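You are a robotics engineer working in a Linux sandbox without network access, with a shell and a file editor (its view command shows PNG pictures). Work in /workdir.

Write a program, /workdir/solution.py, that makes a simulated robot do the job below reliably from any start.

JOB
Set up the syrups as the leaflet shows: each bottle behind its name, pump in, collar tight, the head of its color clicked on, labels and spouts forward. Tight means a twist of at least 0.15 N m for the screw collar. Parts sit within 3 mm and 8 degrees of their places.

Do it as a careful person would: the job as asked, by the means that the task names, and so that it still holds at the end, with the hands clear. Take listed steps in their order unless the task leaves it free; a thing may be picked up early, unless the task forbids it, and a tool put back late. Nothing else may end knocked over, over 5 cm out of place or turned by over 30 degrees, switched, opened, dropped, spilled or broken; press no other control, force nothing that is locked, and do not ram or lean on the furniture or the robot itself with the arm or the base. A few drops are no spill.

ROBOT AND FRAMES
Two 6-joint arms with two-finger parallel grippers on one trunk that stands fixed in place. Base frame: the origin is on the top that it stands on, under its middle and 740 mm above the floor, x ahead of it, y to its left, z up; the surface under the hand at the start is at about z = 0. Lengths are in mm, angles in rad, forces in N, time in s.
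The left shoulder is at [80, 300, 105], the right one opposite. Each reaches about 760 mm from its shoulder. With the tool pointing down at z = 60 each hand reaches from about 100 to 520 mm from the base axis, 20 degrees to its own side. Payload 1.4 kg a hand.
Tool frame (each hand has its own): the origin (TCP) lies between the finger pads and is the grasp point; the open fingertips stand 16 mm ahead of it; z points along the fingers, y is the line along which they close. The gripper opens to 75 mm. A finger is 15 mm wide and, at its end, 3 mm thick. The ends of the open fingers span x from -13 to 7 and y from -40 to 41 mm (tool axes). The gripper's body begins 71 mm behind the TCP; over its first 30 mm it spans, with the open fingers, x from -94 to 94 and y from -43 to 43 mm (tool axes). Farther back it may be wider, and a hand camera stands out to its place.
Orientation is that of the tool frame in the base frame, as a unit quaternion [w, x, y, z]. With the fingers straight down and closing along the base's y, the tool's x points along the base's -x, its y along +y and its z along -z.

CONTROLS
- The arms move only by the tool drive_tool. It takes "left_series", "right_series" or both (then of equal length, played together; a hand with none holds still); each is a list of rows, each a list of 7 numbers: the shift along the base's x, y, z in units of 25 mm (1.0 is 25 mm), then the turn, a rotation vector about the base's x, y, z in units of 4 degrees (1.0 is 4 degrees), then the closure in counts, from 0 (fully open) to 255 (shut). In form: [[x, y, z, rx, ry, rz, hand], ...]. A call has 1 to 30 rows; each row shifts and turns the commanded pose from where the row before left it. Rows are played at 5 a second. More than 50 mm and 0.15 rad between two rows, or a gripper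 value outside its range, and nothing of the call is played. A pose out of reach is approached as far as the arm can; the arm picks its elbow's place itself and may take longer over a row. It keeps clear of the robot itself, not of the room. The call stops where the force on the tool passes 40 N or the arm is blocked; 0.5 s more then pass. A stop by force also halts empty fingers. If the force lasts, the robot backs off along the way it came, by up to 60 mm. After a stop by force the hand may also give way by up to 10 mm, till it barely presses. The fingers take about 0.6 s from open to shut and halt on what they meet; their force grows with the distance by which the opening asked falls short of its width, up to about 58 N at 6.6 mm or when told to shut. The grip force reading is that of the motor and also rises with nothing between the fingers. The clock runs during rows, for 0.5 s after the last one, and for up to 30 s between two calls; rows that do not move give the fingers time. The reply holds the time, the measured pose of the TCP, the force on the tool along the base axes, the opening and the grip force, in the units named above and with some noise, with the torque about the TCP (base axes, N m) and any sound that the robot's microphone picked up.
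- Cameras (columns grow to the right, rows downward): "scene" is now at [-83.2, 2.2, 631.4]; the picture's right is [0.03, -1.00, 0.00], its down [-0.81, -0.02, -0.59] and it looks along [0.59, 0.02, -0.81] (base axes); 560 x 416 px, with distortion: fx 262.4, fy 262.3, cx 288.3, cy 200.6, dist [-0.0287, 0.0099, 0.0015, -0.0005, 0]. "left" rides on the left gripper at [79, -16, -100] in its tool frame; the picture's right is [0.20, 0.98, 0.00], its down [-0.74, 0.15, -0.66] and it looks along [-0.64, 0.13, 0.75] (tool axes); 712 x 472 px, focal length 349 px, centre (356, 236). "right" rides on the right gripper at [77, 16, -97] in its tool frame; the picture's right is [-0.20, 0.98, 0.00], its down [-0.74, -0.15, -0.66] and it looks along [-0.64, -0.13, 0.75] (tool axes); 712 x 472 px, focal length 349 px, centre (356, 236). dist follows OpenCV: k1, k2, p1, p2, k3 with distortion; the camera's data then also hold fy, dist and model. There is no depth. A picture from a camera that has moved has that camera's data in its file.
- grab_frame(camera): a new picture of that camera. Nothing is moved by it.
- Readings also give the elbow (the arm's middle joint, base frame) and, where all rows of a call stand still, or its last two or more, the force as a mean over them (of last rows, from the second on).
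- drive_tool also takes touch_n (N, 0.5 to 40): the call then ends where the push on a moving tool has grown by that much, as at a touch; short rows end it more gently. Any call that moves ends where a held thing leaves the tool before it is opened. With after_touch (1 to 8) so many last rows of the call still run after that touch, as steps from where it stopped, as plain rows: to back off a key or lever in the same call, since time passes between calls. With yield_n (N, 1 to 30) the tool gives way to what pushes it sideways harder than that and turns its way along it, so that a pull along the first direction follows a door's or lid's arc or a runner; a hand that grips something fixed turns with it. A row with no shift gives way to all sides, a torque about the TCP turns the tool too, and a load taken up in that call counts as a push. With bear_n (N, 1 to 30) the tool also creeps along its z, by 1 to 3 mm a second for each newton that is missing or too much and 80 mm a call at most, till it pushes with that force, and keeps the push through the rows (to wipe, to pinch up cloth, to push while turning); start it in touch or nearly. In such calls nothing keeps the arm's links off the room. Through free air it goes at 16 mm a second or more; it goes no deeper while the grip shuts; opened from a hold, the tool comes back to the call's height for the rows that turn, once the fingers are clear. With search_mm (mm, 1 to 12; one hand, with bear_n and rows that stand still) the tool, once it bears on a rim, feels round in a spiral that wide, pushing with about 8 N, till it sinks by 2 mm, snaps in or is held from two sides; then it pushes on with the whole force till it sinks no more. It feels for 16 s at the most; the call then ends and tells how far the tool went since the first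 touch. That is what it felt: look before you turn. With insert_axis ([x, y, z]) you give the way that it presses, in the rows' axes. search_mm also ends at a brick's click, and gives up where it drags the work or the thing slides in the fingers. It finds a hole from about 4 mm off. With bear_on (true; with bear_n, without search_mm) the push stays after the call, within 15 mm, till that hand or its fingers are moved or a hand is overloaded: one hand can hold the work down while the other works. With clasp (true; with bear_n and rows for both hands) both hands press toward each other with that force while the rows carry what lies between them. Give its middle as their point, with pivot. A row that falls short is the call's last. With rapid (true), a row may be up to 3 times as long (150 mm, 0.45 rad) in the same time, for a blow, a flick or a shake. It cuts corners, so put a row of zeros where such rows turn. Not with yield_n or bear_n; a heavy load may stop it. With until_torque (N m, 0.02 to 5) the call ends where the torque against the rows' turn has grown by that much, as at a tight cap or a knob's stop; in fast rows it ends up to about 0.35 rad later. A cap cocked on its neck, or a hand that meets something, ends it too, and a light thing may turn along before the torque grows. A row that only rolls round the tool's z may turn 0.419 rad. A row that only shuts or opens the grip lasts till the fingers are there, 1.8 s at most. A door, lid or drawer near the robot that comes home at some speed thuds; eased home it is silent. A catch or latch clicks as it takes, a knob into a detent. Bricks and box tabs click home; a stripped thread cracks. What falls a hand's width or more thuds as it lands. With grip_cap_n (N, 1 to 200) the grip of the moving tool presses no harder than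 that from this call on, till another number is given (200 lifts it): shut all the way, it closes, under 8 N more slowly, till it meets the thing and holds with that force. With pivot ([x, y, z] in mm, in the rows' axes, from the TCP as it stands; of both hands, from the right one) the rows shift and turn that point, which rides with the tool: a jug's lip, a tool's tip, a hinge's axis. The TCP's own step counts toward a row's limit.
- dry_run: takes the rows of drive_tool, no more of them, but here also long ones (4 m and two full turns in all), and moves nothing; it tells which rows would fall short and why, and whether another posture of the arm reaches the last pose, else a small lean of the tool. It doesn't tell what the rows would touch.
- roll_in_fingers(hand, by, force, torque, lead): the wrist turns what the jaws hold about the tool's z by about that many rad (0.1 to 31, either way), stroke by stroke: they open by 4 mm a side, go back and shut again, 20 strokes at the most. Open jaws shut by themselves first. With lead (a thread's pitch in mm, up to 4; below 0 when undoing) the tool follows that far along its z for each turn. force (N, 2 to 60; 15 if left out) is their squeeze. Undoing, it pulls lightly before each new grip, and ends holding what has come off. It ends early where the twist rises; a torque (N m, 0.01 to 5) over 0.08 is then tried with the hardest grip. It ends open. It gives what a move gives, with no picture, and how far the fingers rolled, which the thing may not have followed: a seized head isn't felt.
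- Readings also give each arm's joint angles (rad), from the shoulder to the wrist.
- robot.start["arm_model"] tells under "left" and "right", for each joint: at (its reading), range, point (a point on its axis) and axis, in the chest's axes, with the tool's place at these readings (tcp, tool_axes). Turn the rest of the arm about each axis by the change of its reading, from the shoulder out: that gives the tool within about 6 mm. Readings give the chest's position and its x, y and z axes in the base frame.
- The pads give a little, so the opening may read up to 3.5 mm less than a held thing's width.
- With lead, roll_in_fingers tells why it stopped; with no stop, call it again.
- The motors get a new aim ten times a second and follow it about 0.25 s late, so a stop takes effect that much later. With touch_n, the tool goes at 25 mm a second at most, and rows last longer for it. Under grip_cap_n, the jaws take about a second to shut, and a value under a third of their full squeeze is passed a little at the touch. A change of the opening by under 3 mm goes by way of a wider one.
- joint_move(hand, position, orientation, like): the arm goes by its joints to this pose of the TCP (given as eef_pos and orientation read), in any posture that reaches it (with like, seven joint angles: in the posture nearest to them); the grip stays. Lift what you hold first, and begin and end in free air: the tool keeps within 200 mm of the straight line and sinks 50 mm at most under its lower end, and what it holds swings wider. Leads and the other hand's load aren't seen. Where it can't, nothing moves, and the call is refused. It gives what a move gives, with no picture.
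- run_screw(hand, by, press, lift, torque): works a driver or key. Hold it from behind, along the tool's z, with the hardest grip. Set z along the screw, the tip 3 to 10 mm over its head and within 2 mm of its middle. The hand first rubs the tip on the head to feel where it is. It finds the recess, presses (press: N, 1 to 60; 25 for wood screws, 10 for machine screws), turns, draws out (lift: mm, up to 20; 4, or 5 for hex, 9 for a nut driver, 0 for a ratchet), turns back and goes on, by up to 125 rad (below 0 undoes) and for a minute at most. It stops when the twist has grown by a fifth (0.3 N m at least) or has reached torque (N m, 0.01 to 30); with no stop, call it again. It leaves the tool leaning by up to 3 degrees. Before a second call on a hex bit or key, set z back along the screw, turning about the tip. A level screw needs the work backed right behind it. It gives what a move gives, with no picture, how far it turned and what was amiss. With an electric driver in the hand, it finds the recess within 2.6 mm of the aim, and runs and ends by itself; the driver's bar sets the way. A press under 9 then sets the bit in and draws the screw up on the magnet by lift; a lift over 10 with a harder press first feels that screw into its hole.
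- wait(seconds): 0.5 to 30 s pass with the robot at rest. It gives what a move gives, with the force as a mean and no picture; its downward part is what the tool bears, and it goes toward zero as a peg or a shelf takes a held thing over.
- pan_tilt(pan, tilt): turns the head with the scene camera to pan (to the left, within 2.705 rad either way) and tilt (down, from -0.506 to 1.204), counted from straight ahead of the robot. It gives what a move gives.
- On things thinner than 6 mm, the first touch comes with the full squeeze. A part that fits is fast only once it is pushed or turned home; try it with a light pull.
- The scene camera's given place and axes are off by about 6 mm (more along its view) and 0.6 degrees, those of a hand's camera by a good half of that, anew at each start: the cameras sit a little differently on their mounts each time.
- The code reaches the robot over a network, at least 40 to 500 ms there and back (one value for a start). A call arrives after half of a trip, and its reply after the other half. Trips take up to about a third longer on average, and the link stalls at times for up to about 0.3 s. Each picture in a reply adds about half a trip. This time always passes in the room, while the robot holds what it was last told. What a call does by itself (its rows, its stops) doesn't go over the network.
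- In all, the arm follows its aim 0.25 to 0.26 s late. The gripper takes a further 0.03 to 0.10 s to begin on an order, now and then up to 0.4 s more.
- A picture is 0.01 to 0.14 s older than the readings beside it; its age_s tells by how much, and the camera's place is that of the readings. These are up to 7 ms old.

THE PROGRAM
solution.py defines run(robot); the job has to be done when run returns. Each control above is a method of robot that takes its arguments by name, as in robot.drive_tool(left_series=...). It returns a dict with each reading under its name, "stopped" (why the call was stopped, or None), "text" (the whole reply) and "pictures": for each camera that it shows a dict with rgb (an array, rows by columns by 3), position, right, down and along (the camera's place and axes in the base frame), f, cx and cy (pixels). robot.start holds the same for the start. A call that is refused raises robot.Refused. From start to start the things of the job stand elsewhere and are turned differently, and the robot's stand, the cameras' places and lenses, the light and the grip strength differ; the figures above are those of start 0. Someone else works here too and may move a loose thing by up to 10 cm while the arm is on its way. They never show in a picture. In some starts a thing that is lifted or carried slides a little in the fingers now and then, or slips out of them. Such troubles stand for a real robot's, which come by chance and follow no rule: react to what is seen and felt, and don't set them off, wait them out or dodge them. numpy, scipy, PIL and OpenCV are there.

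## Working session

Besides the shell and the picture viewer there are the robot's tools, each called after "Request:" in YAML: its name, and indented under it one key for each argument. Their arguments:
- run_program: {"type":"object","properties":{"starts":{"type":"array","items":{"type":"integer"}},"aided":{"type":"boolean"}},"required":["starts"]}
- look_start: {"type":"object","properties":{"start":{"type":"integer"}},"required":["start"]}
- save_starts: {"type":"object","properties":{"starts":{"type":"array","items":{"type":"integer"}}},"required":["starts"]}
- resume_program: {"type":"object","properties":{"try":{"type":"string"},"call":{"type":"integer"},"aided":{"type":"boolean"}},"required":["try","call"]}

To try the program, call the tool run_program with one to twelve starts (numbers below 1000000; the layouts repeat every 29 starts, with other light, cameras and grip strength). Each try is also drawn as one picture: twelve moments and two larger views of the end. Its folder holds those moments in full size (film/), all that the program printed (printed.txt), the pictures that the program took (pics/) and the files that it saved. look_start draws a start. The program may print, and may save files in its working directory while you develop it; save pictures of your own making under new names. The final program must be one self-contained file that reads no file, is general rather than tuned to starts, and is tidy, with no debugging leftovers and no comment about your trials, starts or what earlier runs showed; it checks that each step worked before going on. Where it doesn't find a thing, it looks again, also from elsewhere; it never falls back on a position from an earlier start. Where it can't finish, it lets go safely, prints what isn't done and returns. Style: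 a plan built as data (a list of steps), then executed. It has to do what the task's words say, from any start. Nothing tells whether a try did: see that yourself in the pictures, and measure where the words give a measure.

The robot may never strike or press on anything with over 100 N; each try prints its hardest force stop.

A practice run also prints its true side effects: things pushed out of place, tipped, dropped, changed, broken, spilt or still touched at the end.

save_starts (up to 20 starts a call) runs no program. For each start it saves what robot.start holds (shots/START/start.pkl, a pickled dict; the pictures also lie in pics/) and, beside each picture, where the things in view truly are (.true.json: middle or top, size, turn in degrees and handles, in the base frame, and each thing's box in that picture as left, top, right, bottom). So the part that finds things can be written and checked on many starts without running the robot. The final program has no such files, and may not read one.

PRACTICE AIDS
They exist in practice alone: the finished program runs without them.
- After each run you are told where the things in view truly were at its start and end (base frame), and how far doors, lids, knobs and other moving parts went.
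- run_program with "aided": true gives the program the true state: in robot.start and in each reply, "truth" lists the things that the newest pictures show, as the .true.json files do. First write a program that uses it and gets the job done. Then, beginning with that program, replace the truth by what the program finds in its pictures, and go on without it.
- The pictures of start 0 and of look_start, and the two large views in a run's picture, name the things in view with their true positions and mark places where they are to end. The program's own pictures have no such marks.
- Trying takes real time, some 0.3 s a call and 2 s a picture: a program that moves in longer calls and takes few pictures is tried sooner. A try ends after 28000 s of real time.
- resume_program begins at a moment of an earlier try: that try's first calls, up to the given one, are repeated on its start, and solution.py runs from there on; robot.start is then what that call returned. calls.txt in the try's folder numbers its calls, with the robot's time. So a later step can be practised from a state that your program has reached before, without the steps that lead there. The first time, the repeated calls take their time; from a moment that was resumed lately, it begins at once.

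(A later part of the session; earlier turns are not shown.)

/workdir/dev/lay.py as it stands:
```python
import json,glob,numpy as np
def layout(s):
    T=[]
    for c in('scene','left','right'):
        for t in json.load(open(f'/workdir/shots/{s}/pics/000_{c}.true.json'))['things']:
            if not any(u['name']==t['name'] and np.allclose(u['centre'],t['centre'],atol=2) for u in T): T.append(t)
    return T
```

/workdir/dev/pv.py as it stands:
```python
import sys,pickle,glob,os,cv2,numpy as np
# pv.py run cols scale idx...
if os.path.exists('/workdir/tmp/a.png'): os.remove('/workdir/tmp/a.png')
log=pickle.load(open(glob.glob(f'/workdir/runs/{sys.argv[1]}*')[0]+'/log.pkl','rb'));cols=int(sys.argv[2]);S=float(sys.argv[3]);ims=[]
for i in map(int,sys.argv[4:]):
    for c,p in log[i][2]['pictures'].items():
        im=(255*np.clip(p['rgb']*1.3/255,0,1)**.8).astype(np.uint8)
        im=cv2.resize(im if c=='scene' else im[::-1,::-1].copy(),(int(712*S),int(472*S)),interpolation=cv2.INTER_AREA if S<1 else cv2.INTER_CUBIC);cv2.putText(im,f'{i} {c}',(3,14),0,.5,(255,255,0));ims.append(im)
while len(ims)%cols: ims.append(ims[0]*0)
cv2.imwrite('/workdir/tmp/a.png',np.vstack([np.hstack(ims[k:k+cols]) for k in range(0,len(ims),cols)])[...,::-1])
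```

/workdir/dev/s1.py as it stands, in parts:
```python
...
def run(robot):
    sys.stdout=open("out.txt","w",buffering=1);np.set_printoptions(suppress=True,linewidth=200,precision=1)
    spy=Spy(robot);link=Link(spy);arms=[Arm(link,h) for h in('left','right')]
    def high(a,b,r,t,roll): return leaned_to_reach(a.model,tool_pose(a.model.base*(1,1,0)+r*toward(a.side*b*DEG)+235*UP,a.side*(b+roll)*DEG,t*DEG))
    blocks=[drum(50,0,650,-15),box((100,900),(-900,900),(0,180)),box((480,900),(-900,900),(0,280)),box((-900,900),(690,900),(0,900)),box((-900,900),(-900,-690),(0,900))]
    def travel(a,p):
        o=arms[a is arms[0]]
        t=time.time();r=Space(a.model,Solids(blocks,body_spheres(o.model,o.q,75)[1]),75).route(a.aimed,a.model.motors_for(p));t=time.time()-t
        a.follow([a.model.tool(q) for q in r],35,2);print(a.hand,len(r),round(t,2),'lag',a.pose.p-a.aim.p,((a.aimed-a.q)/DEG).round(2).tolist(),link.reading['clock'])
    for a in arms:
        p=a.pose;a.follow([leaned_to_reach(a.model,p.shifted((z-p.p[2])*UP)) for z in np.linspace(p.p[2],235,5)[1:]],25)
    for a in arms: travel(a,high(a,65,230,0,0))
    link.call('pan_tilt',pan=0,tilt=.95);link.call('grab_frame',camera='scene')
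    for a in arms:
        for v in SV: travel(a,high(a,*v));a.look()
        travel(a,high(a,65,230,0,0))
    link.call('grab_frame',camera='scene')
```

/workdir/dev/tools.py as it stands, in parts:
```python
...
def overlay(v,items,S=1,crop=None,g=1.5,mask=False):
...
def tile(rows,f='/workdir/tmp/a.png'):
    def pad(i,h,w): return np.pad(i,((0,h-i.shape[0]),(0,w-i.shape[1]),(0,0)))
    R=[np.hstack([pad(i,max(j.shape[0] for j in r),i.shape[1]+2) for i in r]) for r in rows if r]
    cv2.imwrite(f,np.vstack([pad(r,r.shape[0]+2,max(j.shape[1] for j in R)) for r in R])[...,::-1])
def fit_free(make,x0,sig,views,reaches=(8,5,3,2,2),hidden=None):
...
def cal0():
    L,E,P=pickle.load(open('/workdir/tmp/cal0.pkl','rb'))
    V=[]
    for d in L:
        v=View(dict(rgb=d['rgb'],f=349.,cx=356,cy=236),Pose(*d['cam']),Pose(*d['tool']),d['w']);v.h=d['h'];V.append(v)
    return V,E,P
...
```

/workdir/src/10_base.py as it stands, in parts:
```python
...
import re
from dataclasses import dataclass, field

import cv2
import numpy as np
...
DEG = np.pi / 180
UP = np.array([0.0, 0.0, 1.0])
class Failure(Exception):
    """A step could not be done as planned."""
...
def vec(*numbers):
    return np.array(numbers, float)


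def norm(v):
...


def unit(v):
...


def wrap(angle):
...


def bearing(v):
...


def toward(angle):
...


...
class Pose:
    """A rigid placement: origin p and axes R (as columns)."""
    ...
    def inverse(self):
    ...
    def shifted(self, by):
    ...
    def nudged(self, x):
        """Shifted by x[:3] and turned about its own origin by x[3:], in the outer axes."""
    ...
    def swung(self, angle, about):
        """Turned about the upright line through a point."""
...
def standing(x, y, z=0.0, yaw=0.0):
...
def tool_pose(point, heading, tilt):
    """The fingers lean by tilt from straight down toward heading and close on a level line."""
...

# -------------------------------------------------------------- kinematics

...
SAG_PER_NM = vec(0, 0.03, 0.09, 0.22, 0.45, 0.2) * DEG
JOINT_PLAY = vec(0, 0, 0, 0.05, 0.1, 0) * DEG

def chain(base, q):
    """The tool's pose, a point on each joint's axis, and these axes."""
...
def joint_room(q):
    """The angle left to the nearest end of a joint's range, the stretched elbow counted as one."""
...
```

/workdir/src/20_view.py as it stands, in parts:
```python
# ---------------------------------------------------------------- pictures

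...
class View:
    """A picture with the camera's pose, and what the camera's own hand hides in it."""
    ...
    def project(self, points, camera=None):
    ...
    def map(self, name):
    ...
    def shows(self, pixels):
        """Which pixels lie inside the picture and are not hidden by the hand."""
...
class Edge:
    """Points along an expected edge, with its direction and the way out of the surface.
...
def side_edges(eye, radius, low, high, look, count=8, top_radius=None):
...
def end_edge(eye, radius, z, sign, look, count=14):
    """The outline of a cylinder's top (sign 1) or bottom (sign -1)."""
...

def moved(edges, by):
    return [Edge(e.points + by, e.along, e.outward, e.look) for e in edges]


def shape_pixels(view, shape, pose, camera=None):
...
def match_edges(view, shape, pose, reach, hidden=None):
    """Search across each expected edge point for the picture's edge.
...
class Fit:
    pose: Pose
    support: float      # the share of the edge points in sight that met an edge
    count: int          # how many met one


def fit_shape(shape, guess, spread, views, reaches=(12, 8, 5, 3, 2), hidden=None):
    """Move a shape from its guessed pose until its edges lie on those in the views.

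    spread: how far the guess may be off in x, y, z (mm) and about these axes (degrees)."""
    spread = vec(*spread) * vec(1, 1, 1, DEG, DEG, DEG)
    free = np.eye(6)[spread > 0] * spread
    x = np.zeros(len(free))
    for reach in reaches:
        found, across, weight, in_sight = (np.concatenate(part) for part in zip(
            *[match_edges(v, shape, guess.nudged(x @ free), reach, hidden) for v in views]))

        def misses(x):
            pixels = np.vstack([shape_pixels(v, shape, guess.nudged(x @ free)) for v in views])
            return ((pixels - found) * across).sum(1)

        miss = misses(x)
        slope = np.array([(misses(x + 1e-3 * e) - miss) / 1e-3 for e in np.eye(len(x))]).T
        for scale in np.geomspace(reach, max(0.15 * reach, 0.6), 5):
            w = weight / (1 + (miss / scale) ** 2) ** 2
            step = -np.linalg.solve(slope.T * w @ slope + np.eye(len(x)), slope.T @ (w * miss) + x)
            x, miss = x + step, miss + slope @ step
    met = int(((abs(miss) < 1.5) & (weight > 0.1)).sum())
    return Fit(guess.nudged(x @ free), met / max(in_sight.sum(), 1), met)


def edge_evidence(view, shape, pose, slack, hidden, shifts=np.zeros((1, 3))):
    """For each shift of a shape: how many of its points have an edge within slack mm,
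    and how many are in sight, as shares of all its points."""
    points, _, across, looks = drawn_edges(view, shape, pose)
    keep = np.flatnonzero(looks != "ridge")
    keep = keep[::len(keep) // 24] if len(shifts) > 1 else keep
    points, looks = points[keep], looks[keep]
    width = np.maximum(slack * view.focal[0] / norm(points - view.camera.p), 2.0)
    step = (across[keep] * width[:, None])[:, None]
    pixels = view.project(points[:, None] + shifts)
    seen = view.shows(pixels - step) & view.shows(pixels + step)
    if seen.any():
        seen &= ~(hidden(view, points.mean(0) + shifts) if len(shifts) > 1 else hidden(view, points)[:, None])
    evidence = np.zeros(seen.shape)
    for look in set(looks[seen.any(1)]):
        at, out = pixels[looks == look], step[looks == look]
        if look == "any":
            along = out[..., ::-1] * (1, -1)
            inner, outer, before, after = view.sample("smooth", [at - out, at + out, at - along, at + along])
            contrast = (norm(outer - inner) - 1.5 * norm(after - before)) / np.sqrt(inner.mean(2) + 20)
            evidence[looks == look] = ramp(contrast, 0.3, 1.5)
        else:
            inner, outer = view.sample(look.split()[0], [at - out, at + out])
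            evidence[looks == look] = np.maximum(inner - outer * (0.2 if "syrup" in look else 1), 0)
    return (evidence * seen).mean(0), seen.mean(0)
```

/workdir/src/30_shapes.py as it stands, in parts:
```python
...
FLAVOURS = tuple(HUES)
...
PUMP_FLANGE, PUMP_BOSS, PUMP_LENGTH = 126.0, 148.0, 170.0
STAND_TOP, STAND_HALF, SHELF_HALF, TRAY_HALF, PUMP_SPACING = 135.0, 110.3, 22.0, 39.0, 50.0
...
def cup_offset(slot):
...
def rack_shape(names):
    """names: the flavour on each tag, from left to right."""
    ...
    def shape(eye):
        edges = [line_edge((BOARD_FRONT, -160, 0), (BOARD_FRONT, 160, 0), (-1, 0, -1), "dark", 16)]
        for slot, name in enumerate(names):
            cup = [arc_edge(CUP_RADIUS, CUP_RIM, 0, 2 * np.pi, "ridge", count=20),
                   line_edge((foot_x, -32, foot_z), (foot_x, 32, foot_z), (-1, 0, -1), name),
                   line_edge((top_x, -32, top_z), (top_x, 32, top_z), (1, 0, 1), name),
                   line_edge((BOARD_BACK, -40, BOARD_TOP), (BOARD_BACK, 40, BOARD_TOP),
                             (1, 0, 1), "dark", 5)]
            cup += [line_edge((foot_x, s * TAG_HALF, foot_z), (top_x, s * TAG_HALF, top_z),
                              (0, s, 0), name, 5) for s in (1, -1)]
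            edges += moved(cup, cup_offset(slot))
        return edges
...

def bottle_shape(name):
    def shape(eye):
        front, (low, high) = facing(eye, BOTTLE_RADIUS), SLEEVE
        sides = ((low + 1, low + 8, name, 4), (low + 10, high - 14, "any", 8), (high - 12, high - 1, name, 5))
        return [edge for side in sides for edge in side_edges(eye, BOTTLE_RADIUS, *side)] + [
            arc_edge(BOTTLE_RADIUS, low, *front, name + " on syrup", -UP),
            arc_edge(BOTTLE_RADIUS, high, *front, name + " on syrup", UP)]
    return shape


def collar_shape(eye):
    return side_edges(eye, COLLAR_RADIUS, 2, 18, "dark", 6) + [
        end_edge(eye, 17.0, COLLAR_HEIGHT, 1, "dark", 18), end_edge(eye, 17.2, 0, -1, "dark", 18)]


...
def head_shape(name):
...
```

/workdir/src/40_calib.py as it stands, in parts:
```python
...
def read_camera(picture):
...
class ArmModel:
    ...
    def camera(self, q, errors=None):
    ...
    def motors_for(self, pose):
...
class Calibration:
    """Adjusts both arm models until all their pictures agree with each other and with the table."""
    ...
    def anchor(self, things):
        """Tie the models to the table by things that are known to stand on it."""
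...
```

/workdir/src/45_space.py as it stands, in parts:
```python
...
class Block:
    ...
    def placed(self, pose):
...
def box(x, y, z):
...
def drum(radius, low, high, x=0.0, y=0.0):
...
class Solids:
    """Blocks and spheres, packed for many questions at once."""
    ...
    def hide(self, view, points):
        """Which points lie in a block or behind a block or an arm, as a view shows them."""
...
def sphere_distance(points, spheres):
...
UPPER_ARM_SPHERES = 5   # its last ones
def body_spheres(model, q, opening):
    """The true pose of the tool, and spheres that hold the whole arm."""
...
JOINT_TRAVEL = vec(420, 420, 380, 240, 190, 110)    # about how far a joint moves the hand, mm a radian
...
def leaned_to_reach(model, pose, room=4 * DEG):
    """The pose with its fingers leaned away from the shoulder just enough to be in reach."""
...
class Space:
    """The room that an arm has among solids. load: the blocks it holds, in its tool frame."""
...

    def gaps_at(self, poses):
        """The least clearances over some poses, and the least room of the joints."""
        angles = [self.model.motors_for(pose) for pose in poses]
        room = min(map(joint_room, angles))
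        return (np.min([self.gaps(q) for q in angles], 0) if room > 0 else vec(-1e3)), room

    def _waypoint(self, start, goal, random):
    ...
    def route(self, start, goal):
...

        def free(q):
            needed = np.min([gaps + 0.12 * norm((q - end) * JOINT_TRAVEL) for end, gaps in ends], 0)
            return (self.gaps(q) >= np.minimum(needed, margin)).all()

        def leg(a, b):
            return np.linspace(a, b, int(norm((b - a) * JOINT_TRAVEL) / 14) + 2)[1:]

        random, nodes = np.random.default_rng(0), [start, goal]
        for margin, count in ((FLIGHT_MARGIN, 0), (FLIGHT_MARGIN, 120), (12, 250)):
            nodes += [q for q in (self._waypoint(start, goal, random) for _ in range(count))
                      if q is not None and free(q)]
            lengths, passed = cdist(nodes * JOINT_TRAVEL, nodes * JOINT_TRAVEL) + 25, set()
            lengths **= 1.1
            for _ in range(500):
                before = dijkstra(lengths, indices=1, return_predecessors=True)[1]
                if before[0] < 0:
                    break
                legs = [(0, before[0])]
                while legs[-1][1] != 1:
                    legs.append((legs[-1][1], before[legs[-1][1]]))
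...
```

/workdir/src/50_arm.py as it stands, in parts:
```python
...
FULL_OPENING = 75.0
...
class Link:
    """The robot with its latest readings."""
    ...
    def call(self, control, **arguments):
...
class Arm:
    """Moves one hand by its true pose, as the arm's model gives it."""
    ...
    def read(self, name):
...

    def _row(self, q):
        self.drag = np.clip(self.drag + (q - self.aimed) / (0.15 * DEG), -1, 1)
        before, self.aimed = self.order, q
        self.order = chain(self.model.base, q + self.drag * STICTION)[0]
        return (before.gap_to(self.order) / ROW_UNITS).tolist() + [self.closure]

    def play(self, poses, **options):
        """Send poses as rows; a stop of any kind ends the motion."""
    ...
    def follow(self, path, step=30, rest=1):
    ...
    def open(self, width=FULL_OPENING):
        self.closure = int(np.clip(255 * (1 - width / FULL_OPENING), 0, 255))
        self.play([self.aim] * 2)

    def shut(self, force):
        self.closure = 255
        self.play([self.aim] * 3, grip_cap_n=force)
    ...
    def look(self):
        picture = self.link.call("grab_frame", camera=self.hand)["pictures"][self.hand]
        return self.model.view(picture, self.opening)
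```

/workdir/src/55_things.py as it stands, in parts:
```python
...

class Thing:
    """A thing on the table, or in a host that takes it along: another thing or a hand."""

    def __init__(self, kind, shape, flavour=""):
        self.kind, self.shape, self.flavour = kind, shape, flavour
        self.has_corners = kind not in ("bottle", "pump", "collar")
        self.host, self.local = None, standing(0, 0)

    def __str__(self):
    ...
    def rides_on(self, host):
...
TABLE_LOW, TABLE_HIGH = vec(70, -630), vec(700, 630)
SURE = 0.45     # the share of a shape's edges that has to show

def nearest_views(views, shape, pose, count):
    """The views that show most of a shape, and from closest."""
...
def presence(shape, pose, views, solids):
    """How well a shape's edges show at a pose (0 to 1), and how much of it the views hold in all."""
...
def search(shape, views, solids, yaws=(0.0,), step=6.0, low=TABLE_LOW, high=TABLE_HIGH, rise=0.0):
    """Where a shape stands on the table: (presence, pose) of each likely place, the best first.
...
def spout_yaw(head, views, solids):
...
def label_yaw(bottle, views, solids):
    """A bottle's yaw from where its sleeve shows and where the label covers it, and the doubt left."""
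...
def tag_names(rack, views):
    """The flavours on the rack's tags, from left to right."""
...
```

```bash
cd /workdir; (python3 tmp/det.py 019_start14 > tmp/o14; python3 tmp/det.py 019_start20 > tmp/o20) & (python3 tmp/det.py 019_start28 > tmp/o28; python3 tmp/det.py 019_start25 > tmp/o25); wait; for s in 14 20 28 25; do grep -E '^[a-z]+ [a-z]* [0-9.]+s|misfit|^0|label|^    \[' tmp/o$s | awk '{print substr($0,1,/^collar|^    \[/?110:62)}'; done
```

```text
565 misfit 0.23939159577220642 16.004565715789795
bottle lemon 2.7s 0.64(453 361 0) 0.22(589 38 0) 0.21(344 65 0
    label [-5.  3.]
bottle raspberry 2.3s 0.58(497 257 0) 0.24(591 38 0) 0.21(335 
    label [22.5  3.5]
bottle mint 3.1s 0.63(505 104 0) 0.26(587 8 0) 0.22(582 -21 0)
    label [-2.5  2.5]
bottle lavender 3.3s 0.67(384 230 0) 0.26(396 253 0) 0.25(572 
    label [-85.5   1.5]
rack  14.2s 0.68(389 -44 -0) 0.52(390 36 -0) 0.52(389 -124 -0)
0.2726149399979537
head lemon 2.2s 0.72(241 -94 0) 0.00(502 354 0)
head raspberry 2.6s 0.53(164 -13 0) 0.17(617 35 0)
head mint 2.7s 0.72(257 -204 0) 0.23(576 2 0) 0.22(607 2 0) 0.
head lavender 2.4s 0.76(275 62 0) 0.25(567 -28 0) 0.17(600 -30
collar  3.0s 0.96(329 -413 0) 0.94(502 -217 0) 0.93(383 -252 0) 0.93(266 -340 0) 0.33(67 613 0) 0.24(596 -38 0
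leaflet  12.6s 0.96(554 -16 -0) 0.53(567 7 -7) 0.47(555 145 -0
stand  23.5s 0.74(503 -383 -12) 0.37(515 -336 -10) 0.33(498 -4
0.298196046688232
    [-0.38 -0.13 -0.39 -1.33 -0.37 -0.73] [-0.26 -1.62  0.81] [ 0.01 -0.25 -0.  ] [ 1.34 -4.99 -0.76] [-0.16 -
    [-1.01  0.38 -0.25  2.27 -1.13 -5.14] [10.6   0.79 -0.6 ] [-0.2  -0.72 -0.  ] [ 2.19 -2.6  -1.61] [-0.2  -
645 misfit 0.21752345096934245 14.026245594024658
bottle lemon 2.4s 0.66(448 435 0) 0.22(245 72 0) 0.22(472 60 0
    label [-32.   2.]
bottle raspberry 1.8s 0.49(309 328 0) 0.24(472 60 0) 0.22(467 
    label [3. 2.]
bottle mint 2.3s 0.55(385 143 0) 0.23(468 30 0) 0.21(426 126 0
    label [98.5  1.5]
bottle lavender 2.2s 0.52(234 203 0) 0.27(462 -22 0) 0.27(464 
    label [21.  1.]
rack  10.4s 0.69(275 -35 0) 0.56(275 45 0) 0.54(275 -115 0) 0.
0.2669497357357453
head lemon 2.2s 0.61(175 -80 0) 0.13(496 90 0)
head raspberry 2.4s 0.45(109 58 0) 0.15(489 56 0)
head mint 2.2s 0.37(137 -132 0) 0.18(456 25 0) 0.15(482 24 0)
head lavender 2.3s 0.58(181 -11 0) 0.21(448 -5 0) 0.13(476 -8 
collar  2.3s 0.93(302 -373 0) 0.92(222 -449 0) 0.82(164 -312 0) 0.81(284 -241 0) 0.25(473 -14 0) 0.23(230 619 
leaflet  10.0s 0.96(438 6 -0) 0.45(462 17 -8) 0.45(438 -118 -0
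stand  22.2s 0.74(424 -354 23) 0.33(403 -303 21) 0.33(438 -376
0.25791995861606254
    [-0.19  0.97 -0.37 -0.7  -1.16  0.44] [-8.37  2.21 -0.14] [-0.11 -1.24 -0.  ] [ 1.77 -3.02 -3.11] [0.08 0.
    [-0.02  0.33 -0.52  2.17 -0.33  1.98] [ 2.    3.22 -1.39] [-0.22 -0.58 -0.  ] [-0.71 -2.06  0.77] [0.3  0.
517 misfit 0.2152679132734974 15.987956285476685
bottle lemon 2.5s 0.75(384 441 0) 0.18(563 94 0) 0.18(317 102 
    label [157.   2.]
bottle raspberry 1.8s 0.67(533 365 0) 0.26(519 342 0) 0.24(564
    label [-78.   2.]
bottle mint 2.0s 0.48(484 259 0) 0.25(564 64 0) 0.20(323 -21 0
    label [2.5 1.5]
bottle lavender 2.3s 0.62(390 253 0) 0.31(555 10 0) 0.28(561 3
    label [21.  2.]
rack  11.6s 0.68(376 12 0) 0.56(375 92 0) 0.54(376 -68 0) 0.44
0.27714126703746794
head lemon 2.7s 0.73(256 31 0) 0.13(270 12 0)
head raspberry 2.9s 0.42(115 96 0) 0.15(568 91 0) 0.15(596 97 
head mint 2.8s 0.74(272 -142 0) 0.20(591 60 0) 0.18(559 60 0)
head lavender 3.0s 0.82(228 154 0) 0.21(550 28 0) 0.19(630 -16
collar  3.3s 0.95(465 -95 0) 0.95(378 -441 0) 0.95(260 -261 0) 0.94(361 -287 0) 0.28(577 20 0) 0.24(581 49 0)
leaflet  13.4s 0.96(536 40 1) 0.51(540 65 -6) 0.51(535 133 1) 
stand  27.3s 0.76(522 -334 34) 0.45(498 -297 36) 0.37(547 -349
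0.3146076691919199
    [ 0.53 -0.08 -0.47  1.01  0.25 -0.54] [-1.26  1.38 -1.69] [-0.01 -0.32  0.  ] [ 2.38 -2.64 -1.37] [-0.11 -
    [ 0.38 -0.27 -0.77 -2.26  0.11  5.07] [-13.57  -4.95   0.4 ] [-0.42 -0.22  0.  ] [ 1.61 -0.47  1.32] [ 0.1
654 misfit 0.25303851563307045 13.86642336845398
bottle lemon 1.9s 0.55(432 459 0) 0.23(346 196 0) 0.18(319 203
    label [-14.5   2.5]
bottle raspberry 2.0s 0.45(552 393 0) 0.24(521 93 0) 0.20(334 
    label [13.  2.]
bottle mint 2.0s 0.50(419 365 0) 0.27(436 405 0) 0.25(522 93 0
    label [3.5 2.5]
bottle lavender 2.4s 0.57(319 327 0) 0.26(515 38 0) 0.25(520 6
    label [-30.   1.]
rack  11.1s 0.71(375 67 0) 0.56(375 147 0) 0.56(375 -13 0) 0.4
0.29319759201025875
head lemon 2.2s 0.77(269 39 0)
head raspberry 2.2s 0.49(236 236 0)
head mint 1.8s 0.68(273 -46 0)
head lavender 2.0s 0.66(219 97 0) 0.19(534 56 0) 0.19(504 57 0
collar  2.3s 0.94(402 -173 0) 0.88(344 -271 0) 0.86(329 -140 0) 0.80(245 -277 0) 0.28(532 51 0) 0.24(564 -590 
leaflet  10.0s 0.85(488 67 2) 0.57(496 -40 2) 0.53(491 123 2) 
stand  21.5s 0.77(492 -287 -5) 0.43(516 -282 8) 0.40(497 -232 
0.28577235928578615
    [-0.27  0.18 -1.    0.11 -1.    1.91] [-8.88  3.7  -0.36] [-0.04 -0.2  -0.  ] [-0.38  0.1  -3.87] [-0.15  
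    [ 0.06  0.07 -0.69  3.21 -0.31  1.29] [ 4.57  2.52 -1.36] [ 0.05 -0.18  0.  ] [-2.31  3.06 -0.6 ] [-0.5   
```

```bash
cd /workdir; grep -h -B3 -A3 "arc(" dev/e3.py | cut -c1-220 | tail -22; grep -v TRUTH runs/015_start0/out.txt | cut -c1-140 | sed -n 1,60p | tail -22; grep -h -B7 -A2 snap runs/01[4-6]_start0/out.txt | cut -c1-130 | head -24
```

```text
18  right [166.4  10.2  22.8] lag [-1.1 -0.2 -0.2 -0.3 -0.1 -0.2] F [ 0.2  1.8 -0.6] T [0.0, 0.02, 0.04] w 24.1 37.7 t 400.9
[0.2 0.3 0.6]
15  right [329.1 -20.1 229.8] lag [ 1.6  1.2  5.5  0.8 -0.9  0.5] F [2.1 3.  9.4] T [-0.11, 0.12, -0.01] w 23.9 37.7 t 434.4
      dq [-0.1 -0.3 -0.5 -0.4 -0.1 -0.5]
16  right [330.9 -18.1 228. ] lag [ 3.4  3.1  6.8  1.5 -1.4  0.5] F [ 1.   2.1 11.1] T [-0.08, 0.2, -0.06] w 23.9 37.7 t 435.5
      dq [-0.2 -0.6 -0.2 -1.4 -0.3 -0.6]
17  right [330.6 -18.1 226.4] lag [ 3.2  3.2  8.2  1.6 -1.5  0.5] F [-0.5  1.6  9.3] T [-0.12, 0.17, -0.04] w 23.9 37.6 t 436.8
      dq [-0.1 -0.6 -0.5 -1.2 -0.2 -0.5]
18   TRUTH p pump [326.9 -20.1 131. ] yaw 81.0 tilt 2 [45.0, 216.0] ; bottle [325.9 -21.1  94. ] yaw -147.0 tilt 2 [16.0, 173.0] ;
   # 19 ['heard: snap']
19  right [330.9 -17.4 224.1] lag [ 3.5  3.8  8.8  1.6 -1.6  0.5] F [ 0.8  1.2 11.9] T [-0.15, 0.2, 0.0] w 23.9 37.5 t 438.4
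      dq [-0.  -0.5 -0.7 -1.2 -0.1 -0.5]
```

```bash
cd /workdir; cat dev/e3.py dev/e4.py | cut -c1-260 | grep -n "arc(\|shut" ; cat runs/014_start0/out.txt | grep -v "dq" | cut -c1-125 | tail -14
```

```text
37  right [322.6 -25.9 174.5] lag [-2.3 -0.1 -1.  -0.8  0.2  5.3] F [ 9.1 -4.9  4. ] T [0.86, 1.23, 1.45] w 34.1 29.5 t 361.6
      L [324.2 -25.  109.4] [-1.09, -1.68, -1.25] -17.850029091320916 R head 41.68708352078045
38  right [322.1 -26.4 174.7] lag [-2.6 -0.6 -0.8 -0.6  0.6  5.1] F [ 8.5 -7.1  2.4] T [1.08, 1.36, 1.42] w 34.1 29.7 t 363.0
      L [324.3 -25.6 110. ] [-1.28, -1.99, -1.23] -17.83508859515928 R head 37.44533313916136
39   TRUTH p pump [322.9 -26.1 131. ] yaw 82.0 tilt 1 [45.0, 216.0] ; bottle [323.9 -25.1  94. ] yaw -147.0 tilt 1 [16.0, 172
40  right [321.9 -26.3 174.4] lag [-2.6 -0.6 -1.1 -0.6  0.6  5.9] F [ 7.8 -8.6  2.3] T [1.07, 1.31, 1.63] w 34.1 29.6 t 364.8
      L [324.3 -25.7 109.9] [-1.35, -1.99, -1.35] -17.921313874333887 R head 34.308217454200815
41  right [321.6 -26.4 174.5] lag [-2.7 -0.7 -1.  -0.6  0.7  5.7] F [  5.  -13.6  -0.1] T [1.12, 1.45, 1.62] w 34.6 31.6 t 36
      L [324.3 -25.8 109.8] [-1.41, -2.18, -1.35] -17.932956604579314 R head 30.09190722985754
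42  right [320.7 -26.8 174.4] lag [-3.4 -1.1 -1.1 -0.5  0.9  4.6] F [  6.  -10.3   1.6] T [0.99, 1.49, 1.28] w 34.8 33.2 t 36
      L [324.4 -25.7 109.6] [-1.29, -2.1, -1.12] -17.7838469062576 R head 24.985621402030162
43   TRUTH p pump [323.9 -26.1 131. ] yaw 80.0 tilt 1 [45.0, 216.0] ; bottle [323.9 -25.1  94. ] yaw -148.0 tilt 1 [16.0, 172
45   TRUTH p pump [323.9 -26.1 131. ] yaw 81.0 tilt 1 [45.0, 216.0] ; bottle [323.9 -25.1  94. ] yaw -148.0 tilt 1 [16.0, 172
46   TRUTH p pump [323.9 -26.1 131. ] yaw 81.0 tilt 1 [45.0, 216.0] ; bottle [323.9 -25.1  94. ] yaw -148.0 tilt 1 [16.0, 172
```

```bash
cd /workdir; python3 dev/pv.py 009 3 .8 5 17 32 46 68 74
```

```text
(no output)
```

View /workdir/tmp/a.png

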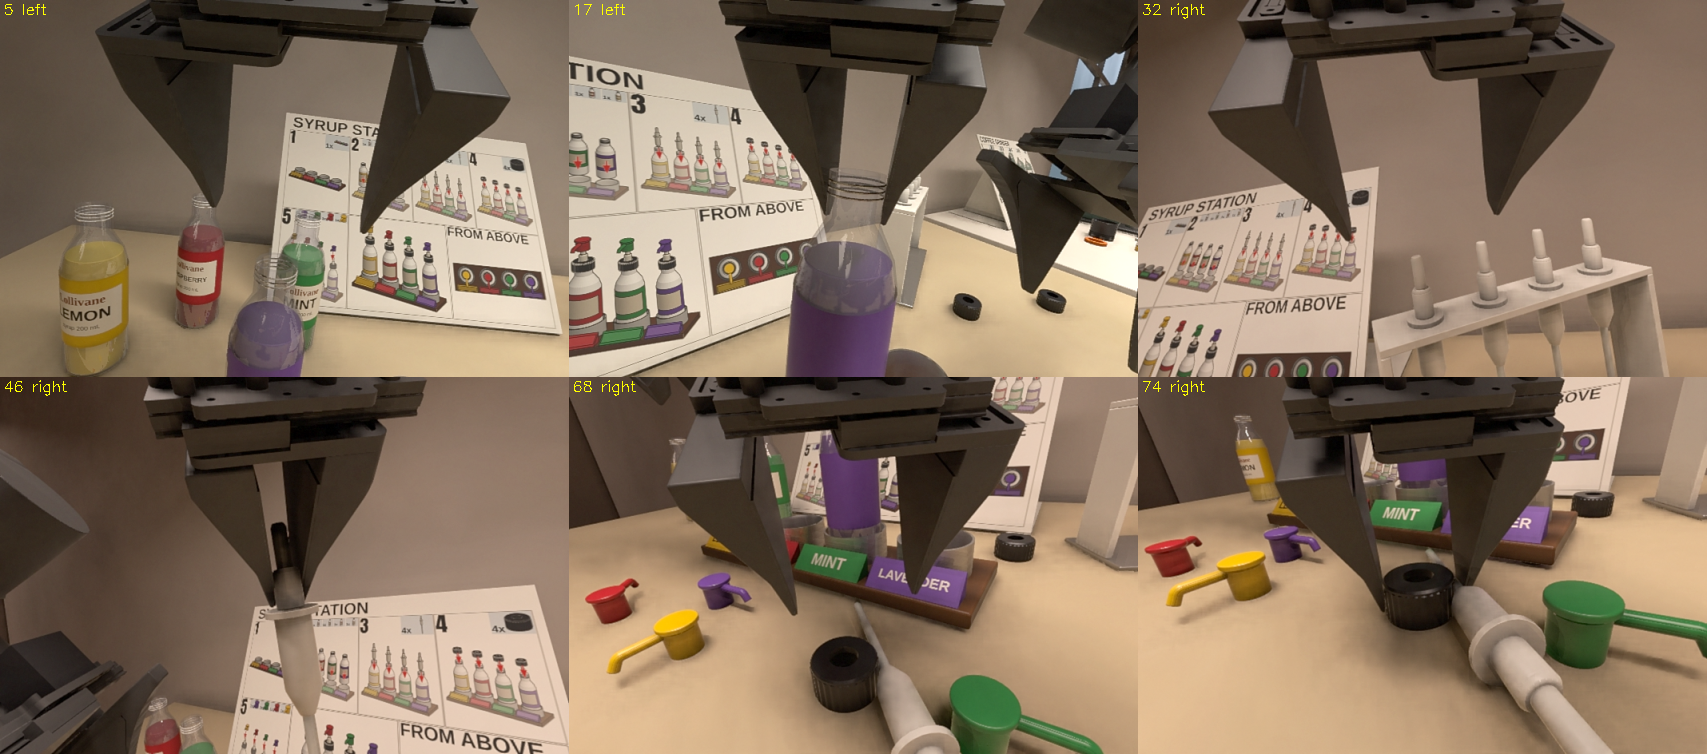

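```bash
cd /workdir; cat > tmp/f.py <<'E'
exec(open('/workdir/dev/tools.py').read());exec(open('dev/lay.py').read())
V,E,P=cal0()
def shiftof(c): return vec(-8.3-0.0057*c[1],6.4+0.006*(c[0]-250)+.001*c[1],0)
hr=[]
for t in layout(0):
    c=t['centre']+shiftof(t['centre'])
    if 'bottle' in t['name']:
        n=t['name'].split()[0];W=sorted([v for v in V if v.shows(v.project(c[None]+[[0,0,0],[0,0,70]])).all()],key=lambda v:norm(v.camera.p-c))[:8]
        p=fit_shape(bottle_shape(n),standing(*c[:2]),(3,3,0,0,0,0),W).pose
        def mk(x):
            r0,z0,r1,r2,r3,zt=x
            return (lambda eye:side_edges(eye,r0,99,109,'any',4)+[end_edge(eye,r0,z0,1,'any')]+side_edges(eye,r1,118,130,'any',4,r2)+side_edges(eye,r3,137,153,'any',6)+[end_edge(eye,r3,zt,1,'any',8)]),p
        x=fit_free(mk,[25,112,23,16,13,155],[1,2,2,2,1,1],W,(5,3,2,2));print(n,x)
        hr+=[overlay(v,[mk(x)],2.5,(70,70)) for v in W[:1]]
tile([hr])
E
rm -f tmp/a.png;python3 tmp/f.py
```

```text
  support 0.79 med 0.50 lemon [ 23.84 109.88  20.63  13.78  13.05 154.08]
  support 0.91 med 0.43 raspberry [ 22.89 110.03  19.71  13.58  13.72 150.45]
  support 0.86 med 0.53 mint [ 24.18 109.47  20.14  14.25  13.54 154.16]
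  support 0.80 med 0.47 lavender [ 24.14 110.54  22.3   15.34  13.53 154.57]
```

View /workdir/tmp/a.png

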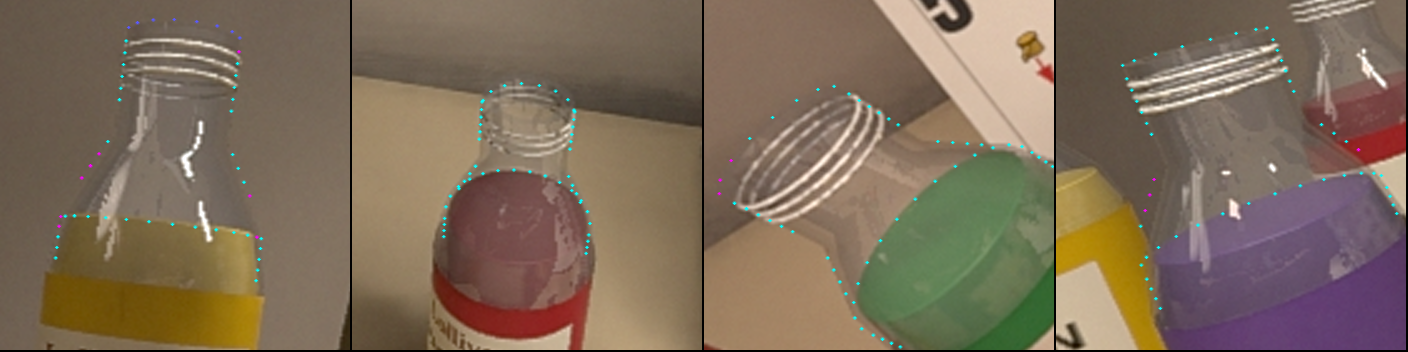

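```bash
cd /workdir; python3 - <<'E'
s=open('src/30_shapes.py').read()
s=s.replace('def bottle_shape(name):','def sleeve_shape(name):')
s=s.replace('''def collar_shape(eye):''','''def bottle_shape(name):
    sleeve = sleeve_shape(name)
    return lambda eye: (sleeve(eye) + side_edges(eye, 24.1, 99, 108, "any", 3)
                        + [end_edge(eye, 23.8, 110, 1, "any", 10)] + side_edges(eye, 13.4, 135, 153, "any", 4))


def collar_shape(eye):''')
open('src/30_shapes.py','w').write(s)

s=open('src/20_view.py').read()
a=s.index("def fit_shape(");b=s.index("def edge_evidence(")
s=s[:a]+'''def fit_shape(shape, guess, spread, views, reaches=(12, 8, 5, 3, 2), hidden=None, frame=None):
    """Move a shape from its guessed pose until its edges lie on those in the views.

    spread: how far the guess may be off along the frame's axes (mm) and about them (degrees).
    Blur may swell or shrink an outline, so that is fitted as well."""
    spread = vec(*spread) * vec(1, 1, 1, DEG, DEG, DEG)
    free = np.eye(6)[spread > 0] * spread
    frame = frame or Pose(guess.p)
    inner = frame.inverse() @ guess

    def pose(x):
        return frame @ Pose(np.zeros(3)).nudged(x[:-1] @ free) @ inner

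    def misses(x):
        pixels = np.vstack([shape_pixels(v, shape, pose(x)) for v in views])
        return ((pixels - found) * across).sum(1) + 0.6 * x[-1]

    x = np.zeros(len(free) + 1)
    for reach in reaches:
        found, across, weight, in_sight = (np.concatenate(part) for part in zip(
            *[match_edges(v, shape, pose(x), reach, hidden) for v in views]))
        miss = misses(x)
        slope = np.array([(misses(x + 1e-3 * e) - miss) / 1e-3 for e in np.eye(len(x))]).T
        for scale in np.geomspace(reach, max(0.15 * reach, 0.6), 5):
            w = weight / (1 + (miss / scale) ** 2) ** 2
            step = -np.linalg.solve(slope.T * w @ slope + np.eye(len(x)), slope.T @ (w * miss) + x)
            x, miss = x + step, miss + slope @ step
    met = int(((abs(miss) < 1.5) & (weight > 0.1)).sum())
    return Fit(pose(x), met / max(in_sight.sum(), 1), (weight / (1 + miss ** 2)).sum())


'''+s[b:]
s=s.replace("    count: int          # how many met one","    worth: float        # their number, each weighed by how clearly and closely it did")
s=s.replace('''def moved(edges, by):
    return [Edge(e.points + by, e.along, e.outward, e.look) for e in edges]
''','''def placed(edges, pose):
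    return [Edge(pose(e.points), e.along @ pose.R.T, e.outward @ pose.R.T, e.look) for e in edges]


def joined_shape(things, frame):
    """One rigid shape of several things, in a given frame."""
    parts = [(thing.shape, frame.inverse() @ thing.pose) for thing in things]
    return lambda eye: [e for shape, pose in parts for e in placed(shape(pose.inverse()(eye)), pose)]
''')
open('src/20_view.py','w').write(s)
s=open('src/30_shapes.py').read()
s=s.replace("moved(cup, cup_offset(slot))","placed(cup, Pose(cup_offset(slot)))")
open('src/30_shapes.py','w').write(s)

s=open('src/45_space.py').read()
s=s.replace('''        random, nodes = np.random.default_rng(0), [start, goal]
''','''        random, nodes = np.random.default_rng(0), [start, goal]
        for pose in map(self.model.tool, (start, goal)):
            ways_out = map(self.model.motors_for, (backed(pose, 60), pose.shifted(60 * UP)))
            nodes += [q for q in ways_out if joint_room(q) > 0]
''')
s=s.replace('''        angles = [self.model.motors_for(pose) for pose in poses]
        room = min(map(joint_room, angles))
        return (np.min([self.gaps(q) for q in angles], 0) if room > 0 else vec(-1e3)), room
''','''        room, gaps = np.pi, 1e3
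        for pose in poses:
            q = self.model.motors_for(pose)
            room = min(room, joint_room(q))
            if room < 2.5 * DEG:
                return np.inf
            gaps = np.minimum(gaps, self.gaps(q))
            if gaps.min() < least_gap:
                return np.inf
        return np.sqrt(np.exp(-gaps / 4).sum()) + 2 * np.exp(-room / (5 * DEG))
''').replace('''def gaps_at(self, poses):
        """The least clearances over some poses, and the least room of the joints."""''','''def strain(self, poses, least_gap=0.0):
        """A cost that grows as poses near a solid or a joint's end; infinite where they meet one."""''')
open('src/45_space.py','w').write(s)
s=open('src/10_base.py').read()
s=s.replace('''# -------------------------------------------------------------- kinematics''','''def backed(tool, distance):
    return tool.shifted(-distance * tool.R[:, 2])


# -------------------------------------------------------------- kinematics''')
open('src/10_base.py','w').write(s)
s=open('src/55_things.py').read()
s=s.replace("SURE = 0.45 ","SURE = 0.33 ")
open('src/55_things.py','w').write(s)
E
cat > src/60_world.py <<'E'
# ------------------------------------------------------------------- world

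SAFE_HEIGHT = 235.0
# Poses of the left hand above everything, mirrored for the right one:
# bearing and distance from the arm's base, tilt, and heading counted from that bearing.
REST = (65, 230, 0, 0)
SURVEY = ((40, 390, 0, -85), (55, 220, 0, -105), (30, 170, 0, 0), (5, 200, 0, 80), (-50, 230, 0, 105),
          (-52, 400, 0, 75), (-48, 400, 28, 30), (-40, 420, 58, 10), (-62, 380, 0, -75),
          (-15, 340, 0, -90), (0, 340, 48, -20), (-60, 330, 62, 45), (-50, 150, 0, -10), (-10, 160, 0, -10))
# For the search: the grid's step, and the yaws to try in degrees.
SEARCHES = {"bottle": (7, [0]), "collar": (6, [0]), "head": (6, [0]), "rack": (10, range(-24, 25, 4)),
            "stand": (10, range(-50, 51, 5)), "leaflet": (12, range(-18, 19, 3))}
OUTLINES = {"bottle": sleeve_shape, "head": head_body_shape}


class World:
    """The arms and what is known of the things round them."""

    def __init__(self, robot):
        self.link = Link(robot)
        self.arms = [Arm(self.link, hand) for hand in ("left", "right")]
        self.things = []
        self.fixed = [drum(50, 0, 80), drum(35, 80, 300, -30)]
        for arm in self.arms:
            x, y, _ = arm.model.base
            self.fixed += [box((x - 40, x + 40), (y - 103, y + 103), (0, 6)), drum(55, 0, 130, x, y),
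                           box((-900, 900), sorted((700 * arm.side, 900 * arm.side)), (0, 900))]
        self.unseen = [box((100, 900), (-900, 900), (0, 180)), box((480, 900), (-900, 900), (0, 280))]
        self.head_camera_error = Pose(np.zeros(3))
        self.open_views = {}

    def other(self, arm):
        return self.arms[arm is self.arms[0]]

    def every(self, kind):
        return [thing for thing in self.things if thing.kind == kind]

    def the(self, kind, flavour=""):
        for thing in self.every(kind):
            if thing.flavour == flavour:
                return thing
        raise Failure(f"the {flavour} {kind} was not found".replace("  ", " "))

    def part_of(self, host, kind=None):
        return next((t for t in self.things if t.host is host and kind in (None, t.kind)), None)

    def with_riders(self, thing):
        return [thing] + [t for t in self.things if t.rides_on(thing)]

    def solids(self, without=(), more=(), spheres=()):
        blocks = [block for thing in self.things if thing not in without for block in thing.blocks()]
        return Solids(self.fixed + self.unseen + blocks + list(more), spheres)

    def space(self, arm, alone=False):
        """The room for an arm as it is now, with what it holds."""
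        held = self.part_of(arm)
        solids = self.solids([held], spheres=() if alone else self.other(arm).spheres())
        if held is None:
            return Space(arm.model, solids, arm.opening)
        most_lean = held.pose.lean + 8 * DEG if held.kind == "bottle" else np.pi
        return Space(arm.model, solids, arm.opening, held.blocks(held.local), most_lean)

    # ---- moving about

    def travel(self, arm, pose, may_send_away=True):
        """Take a hand to a pose round whatever is in the way, sending the other one off if need be."""
        goal = arm.model.motors_for(pose)
        if joint_room(goal) < 0:
            raise Failure(f"a place is out of the {arm.hand} arm's reach")
        if norm((goal - arm.aimed) * JOINT_TRAVEL) < 1:
            return
        if may_send_away:
            self.make_room(arm, [pose], 8)
        route = self.space(arm).route(arm.aimed, goal)
        if route is not None:
            arm.follow([arm.model.tool(q) for q in route], 26 if self.part_of(arm) else 35, 2)
        elif may_send_away:
            self.park(self.other(arm), False)
            self.travel(arm, pose, False)
        else:
            raise Failure(f"the {arm.hand} arm has no free way")

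    def make_room(self, arm, poses, margin=25):
        other = self.other(arm)
        spheres = np.vstack([arm.spheres(pose) for pose in poses])
        if (sphere_distance(spheres[:, :3], other.spheres()) - spheres[:, 3]).min() < margin:
            self.park(other, False)

    def park(self, arm, may_send_away=True):
        self.travel(arm, self.high_pose(arm, *REST), may_send_away)

    @staticmethod
    def high_pose(arm, angle, distance, tilt, heading):
        point = arm.model.base * (1, 1, 0) + distance * toward(arm.side * angle * DEG) + SAFE_HEIGHT * UP
        return leaned_to_reach(arm.model, tool_pose(point, arm.side * (angle + heading) * DEG, tilt * DEG))

    # ---- looking

    def look(self, arm):
        view = arm.look()
        view.arms = np.vstack([self.other(arm).spheres(), arm.spheres()[-UPPER_ARM_SPHERES:]])
        return view

    def overview(self):
        picture = self.link.call("grab_frame", camera="scene")["pictures"]["scene"]
        view = View(picture, self.head_camera_error @ read_camera(picture))
        view.arms = np.vstack([arm.spheres() for arm in self.arms])
        return view

    def aim_camera(self, arm, marks, subjects, liked, keep_off=()):
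        """Take a hand to where its camera has some marks in plain sight.

        liked: the headings to look along; keep_off: spheres where the other arm will be."""
        template, mount = self.open_views[arm], arm.model.mount()
        keep_off = np.vstack([np.reshape(keep_off, (-1, 4)), self.other(arm).spheres()])
        space = Space(arm.model, self.solids(spheres=keep_off), FULL_OPENING)
        screens, middle = self.solids(subjects), marks.mean(0)
        poses = [arm.aim]
        for heading, tilt, distance, drop in itertools.product(
                range(-130, 131, 13), range(5, 96, 15), (190, 240, 310), (0, 30)):
            tool = tool_pose(middle, heading * DEG, tilt * DEG)
            poses.append(tool.shifted(-tool.R @ (mount.p + distance * unit(vec(drop - 10, 0, 0) - mount.p))))
        options = []
        for pose in poses:
            q, camera = arm.model.motors_for(pose), pose @ mount
            if joint_room(q) > 3 * DEG:
                framed = template.shows(template.project(marks, camera))
                off = abs(wrap(bearing(middle - camera.p) - np.array(liked))).min()
                way = norm((q - arm.aimed) * JOINT_TRAVEL)
                cost = 1.5 * off ** 2 + norm(middle - camera.p) / 250 + way / 3000 + 0.1 * (way > 1)
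                options.append((cost + 4 * (1 - framed.mean()), framed, pose))
        best, least = None, np.inf
        for cost, framed, pose in sorted(options, key=lambda option: option[0]):
            if cost >= least:
                break
            hidden = screens.hide(SimpleNamespace(camera=pose @ mount, arms=keep_off), marks)
            cost += 4 * (framed & hidden).mean() + 2 * space.strain([pose], 14)
            if cost < least and (framed & ~hidden).mean() > 0.3:
                best, least = pose, cost
        if best is None:
            return False
        arm.open()
        self.travel(arm, best, self.part_of(self.other(arm)) is None)
        return True

    # ---- knowing where things are

    def survey(self):
        """Look at the whole table with both hands, calibrate them, and find everything."""
        for arm in self.arms:
            pose = arm.pose
            arm.follow([leaned_to_reach(arm.model, pose.shifted(z * UP))
                        for z in np.linspace(0, SAFE_HEIGHT - pose.p[2], 5)[1:]], 25)
        self.link.call("pan_tilt", pan=0.0, tilt=0.95)
        views = self.tour(SURVEY)
        calibration = Calibration([arm.model for arm in self.arms], views)
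        unseen, self.unseen = self.unseen, []
        try:
            self.find_all(views, calibration)
        finally:
            self.unseen = unseen
        self.unseen = [box((max(self.the("leaflet").pose.p[0] + 200,
                                *(t.pose.p[0] + 60 for t in self.things)), 1200), (-900, 900), (0, 900))]
        view, origin = self.overview(), Pose(np.zeros(3))
        fit = fit_shape(joined_shape(self.things, origin), origin, (12, 12, 12, 1, 1, 1), [view],
                        (14, 12, 9, 6, 4, 3, 2), Solids(self.fixed).hide, Pose(view.camera.p))
        self.head_camera_error = fit.pose.inverse()

    def tour(self, stops):
        views = []
        self.park(self.arms[1])
        for arm in self.arms:
            for stop in stops:
                self.travel(arm, self.high_pose(arm, *stop))
                views.append(self.look(arm))
            self.open_views[arm] = views[-1]
            self.park(arm)
        return views

    def find_all(self, views, calibration):
        def add(kind, shape, flavour="", count=1, rise=0.0):
            for pose in self.places_of(Thing(kind, shape, flavour), views, rise=rise)[:count]:
                self.things.append(Thing(kind, shape, flavour))
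                self.things[-1].pose = pose

        for name in FLAVOURS:
            add("bottle", bottle_shape(name), name, rise=10)
        add("rack", rack_shape(["colour"] * 4), rise=10)
        rack = self.the("rack")
        rack.names = tag_names(rack.pose, views)
        rack.shape = rack_shape(rack.names)
        calibration.anchor(self.things)
        add("leaflet", leaflet_shape)
        add("stand", stand_shape)
        add("collar", collar_shape, count=4)
        for name in FLAVOURS:
            add("head", head_shape(name), name)
        for thing in self.things:
            self.find_front(thing, views)
        calibration.anchor(self.things)
        for stand in self.every("stand"):
            for hole in range(4):
                self.things.append(Thing("pump", pump_shape))
                self.things[-1].host, self.things[-1].local = stand, hole_pose(hole)

    def places_of(self, thing, views, within=None, rise=0.0, least=SURE):
        """Where a thing may stand, the likeliest place first; within so many mm of where it was."""
        step, yaws = SEARCHES[thing.kind]
        shape = OUTLINES[thing.kind](thing.flavour) if thing.kind in OUTLINES else thing.shape
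        region = (thing.pose.p[:2] - within, thing.pose.p[:2] + within) if within else (TABLE_LOW, TABLE_HIGH)
        found = search(shape, views, self.solids(self.with_riders(thing)),
                       thing.pose.yaw + np.array(yaws) * DEG, step, *region, rise)
        return [pose for score, pose in found if score > least]

    def find_front(self, thing, views):
        """Find which way a head's spout or a bottle's label points. Gives the doubt left."""
        solids, doubt = self.solids([thing]), 0.0
        if thing.kind == "head":
            guess = standing(*thing.pose.p, spout_yaw(thing, views, solids))
            yaw = fit_shape(thing.shape, guess, (1, 1, 1, 0, 0, 5), nearest_views(views, thing.shape, guess, 5),
                            (5, 3, 2), solids.hide).pose.yaw - thing.pose.yaw
        elif thing.kind == "bottle":
            yaw, doubt = label_yaw(thing, views, solids)
            yaw -= thing.pose.yaw
        else:
            return doubt
        thing.pose = thing.pose.swung(yaw, thing.pose.p)
        return doubt

    def sighted(self, things, views, spread=(3, 3, 1, 0, 0, 2), reaches=(9, 6, 4, 3, 2)):
        """The pose of the first of some things that sit together, as views show it; or None."""
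        first, solids = things[0], self.solids(things)
        shape = joined_shape(things, first.pose)
        spread = (*spread[:5], spread[5] * first.has_corners)
        pose = fit_shape(shape, first.pose, spread, views, reaches, solids.hide).pose
        return pose if presence(shape, pose, views, solids)[0] > 0.25 else None

    def take_stock(self, view):
        """Look for whatever is no longer where it should show in a view. Gives what has moved."""
        moved = []
        for thing in [t for t in self.things if t.host is None and t.kind in SEARCHES]:
            solids = self.solids([thing])
            score, seen = presence(thing.shape, thing.pose, [view], solids)
            if seen < 0.4 or score > 0.45 or view.tool and norm(thing.pose.p - view.camera.p) > 450:
                continue
            nearby = fit_shape(thing.shape, thing.pose, (3, 3, 2, 0, 0, 0), [view], (5, 3, 2), solids.hide).pose
            if norm(nearby.p - thing.pose.p) < 7:
                score = max(score, presence(thing.shape, nearby, [view], solids)[0])
            places = self.places_of(thing, [view], 125, least=max(0.42, score + 0.2)) if score < 0.4 else []
            if places and norm(places[0].p - thing.pose.p) > 7:
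                print(f"The {thing} has been moved.")
                thing.pose = places[0]
                moved.append(thing)
        return moved

    def hunt(self, thing):
        """Find a thing again that is not where it was, looking from ever more places."""
        views = []
        for arm in sorted(self.arms, key=lambda arm: norm(arm.model.base - thing.pose.p)):
            marks = thing.pose.p * (1, 1, 0) + [70 * toward(a) + 20 * UP for a in range(6)]
            if self.aim_camera(arm, marks, [thing], [bearing(thing.pose.p - arm.model.base)]):
                views.append(self.look(arm))
            self.park(arm)
        places = self.places_of(thing, views + [self.overview()], 160)
        if not places:
            views += self.tour(SURVEY)
            places = self.places_of(thing, views)
        if not places:
            self.things = [t for t in self.things if t not in self.with_riders(thing)]
            raise Failure(f"the {thing} is nowhere to be seen")
        thing.pose = places[0]
        self.find_front(thing, views)


E
python3 - <<'E'
s=open('/workdir/src/55_things.py').read()
s=s.replace('''class Thing:''','''def hole_pose(hole):
    return standing(0, (1.5 - hole) * PUMP_SPACING, STAND_TOP - PUMP_FLANGE)


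class Thing:''')
open('/workdir/src/55_things.py','w').write(s)
s=open('/workdir/src/10_base.py').read()
s=s.replace("from dataclasses import dataclass, field\n","from dataclasses import dataclass, field\nfrom types import SimpleNamespace\n")
s=s.replace("JOINT_PLAY =","STIFFNESS = vec(270, 270, 270, 20, 20, 12) * 1e3    # N mm a radian\nJOINT_PLAY =")
open('/workdir/src/10_base.py','w').write(s)
s=open('/workdir/src/50_arm.py').read()
s=s.replace('''    def _row(self, q):''','''    def spheres(self, pose=None, opening=None):
        q = self.q if pose is None else self.model.motors_for(pose)
        if q is None:
            raise Failure(f"a pose is out of the {self.hand} arm's reach")
        return body_spheres(self.model, q, opening or self.opening)[1]

    def give(self):
        """The shift and turn of the aim that make the blocked hand press down by one newton more."""
        tool, points, axes = chain(self.model.base, self.q)
        slopes = np.hstack([np.cross(axes, tool.p - points), axes])
        return -(slopes[:, 2] / STIFFNESS) @ slopes

    def _row(self, q):''')
s=s.replace('''        self.closure = int(np.clip(255 * (1 - width / FULL_OPENING), 0, 255))
        self.play([self.aim] * 2)
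''','''        closure = int(np.clip(255 * (1 - width / FULL_OPENING), 0, 255))
        if closure != self.closure:
            self.closure = closure
            self.play([self.aim] * 2)
''')
open('/workdir/src/50_arm.py','w').write(s)
E
```

```text
(no output)
```

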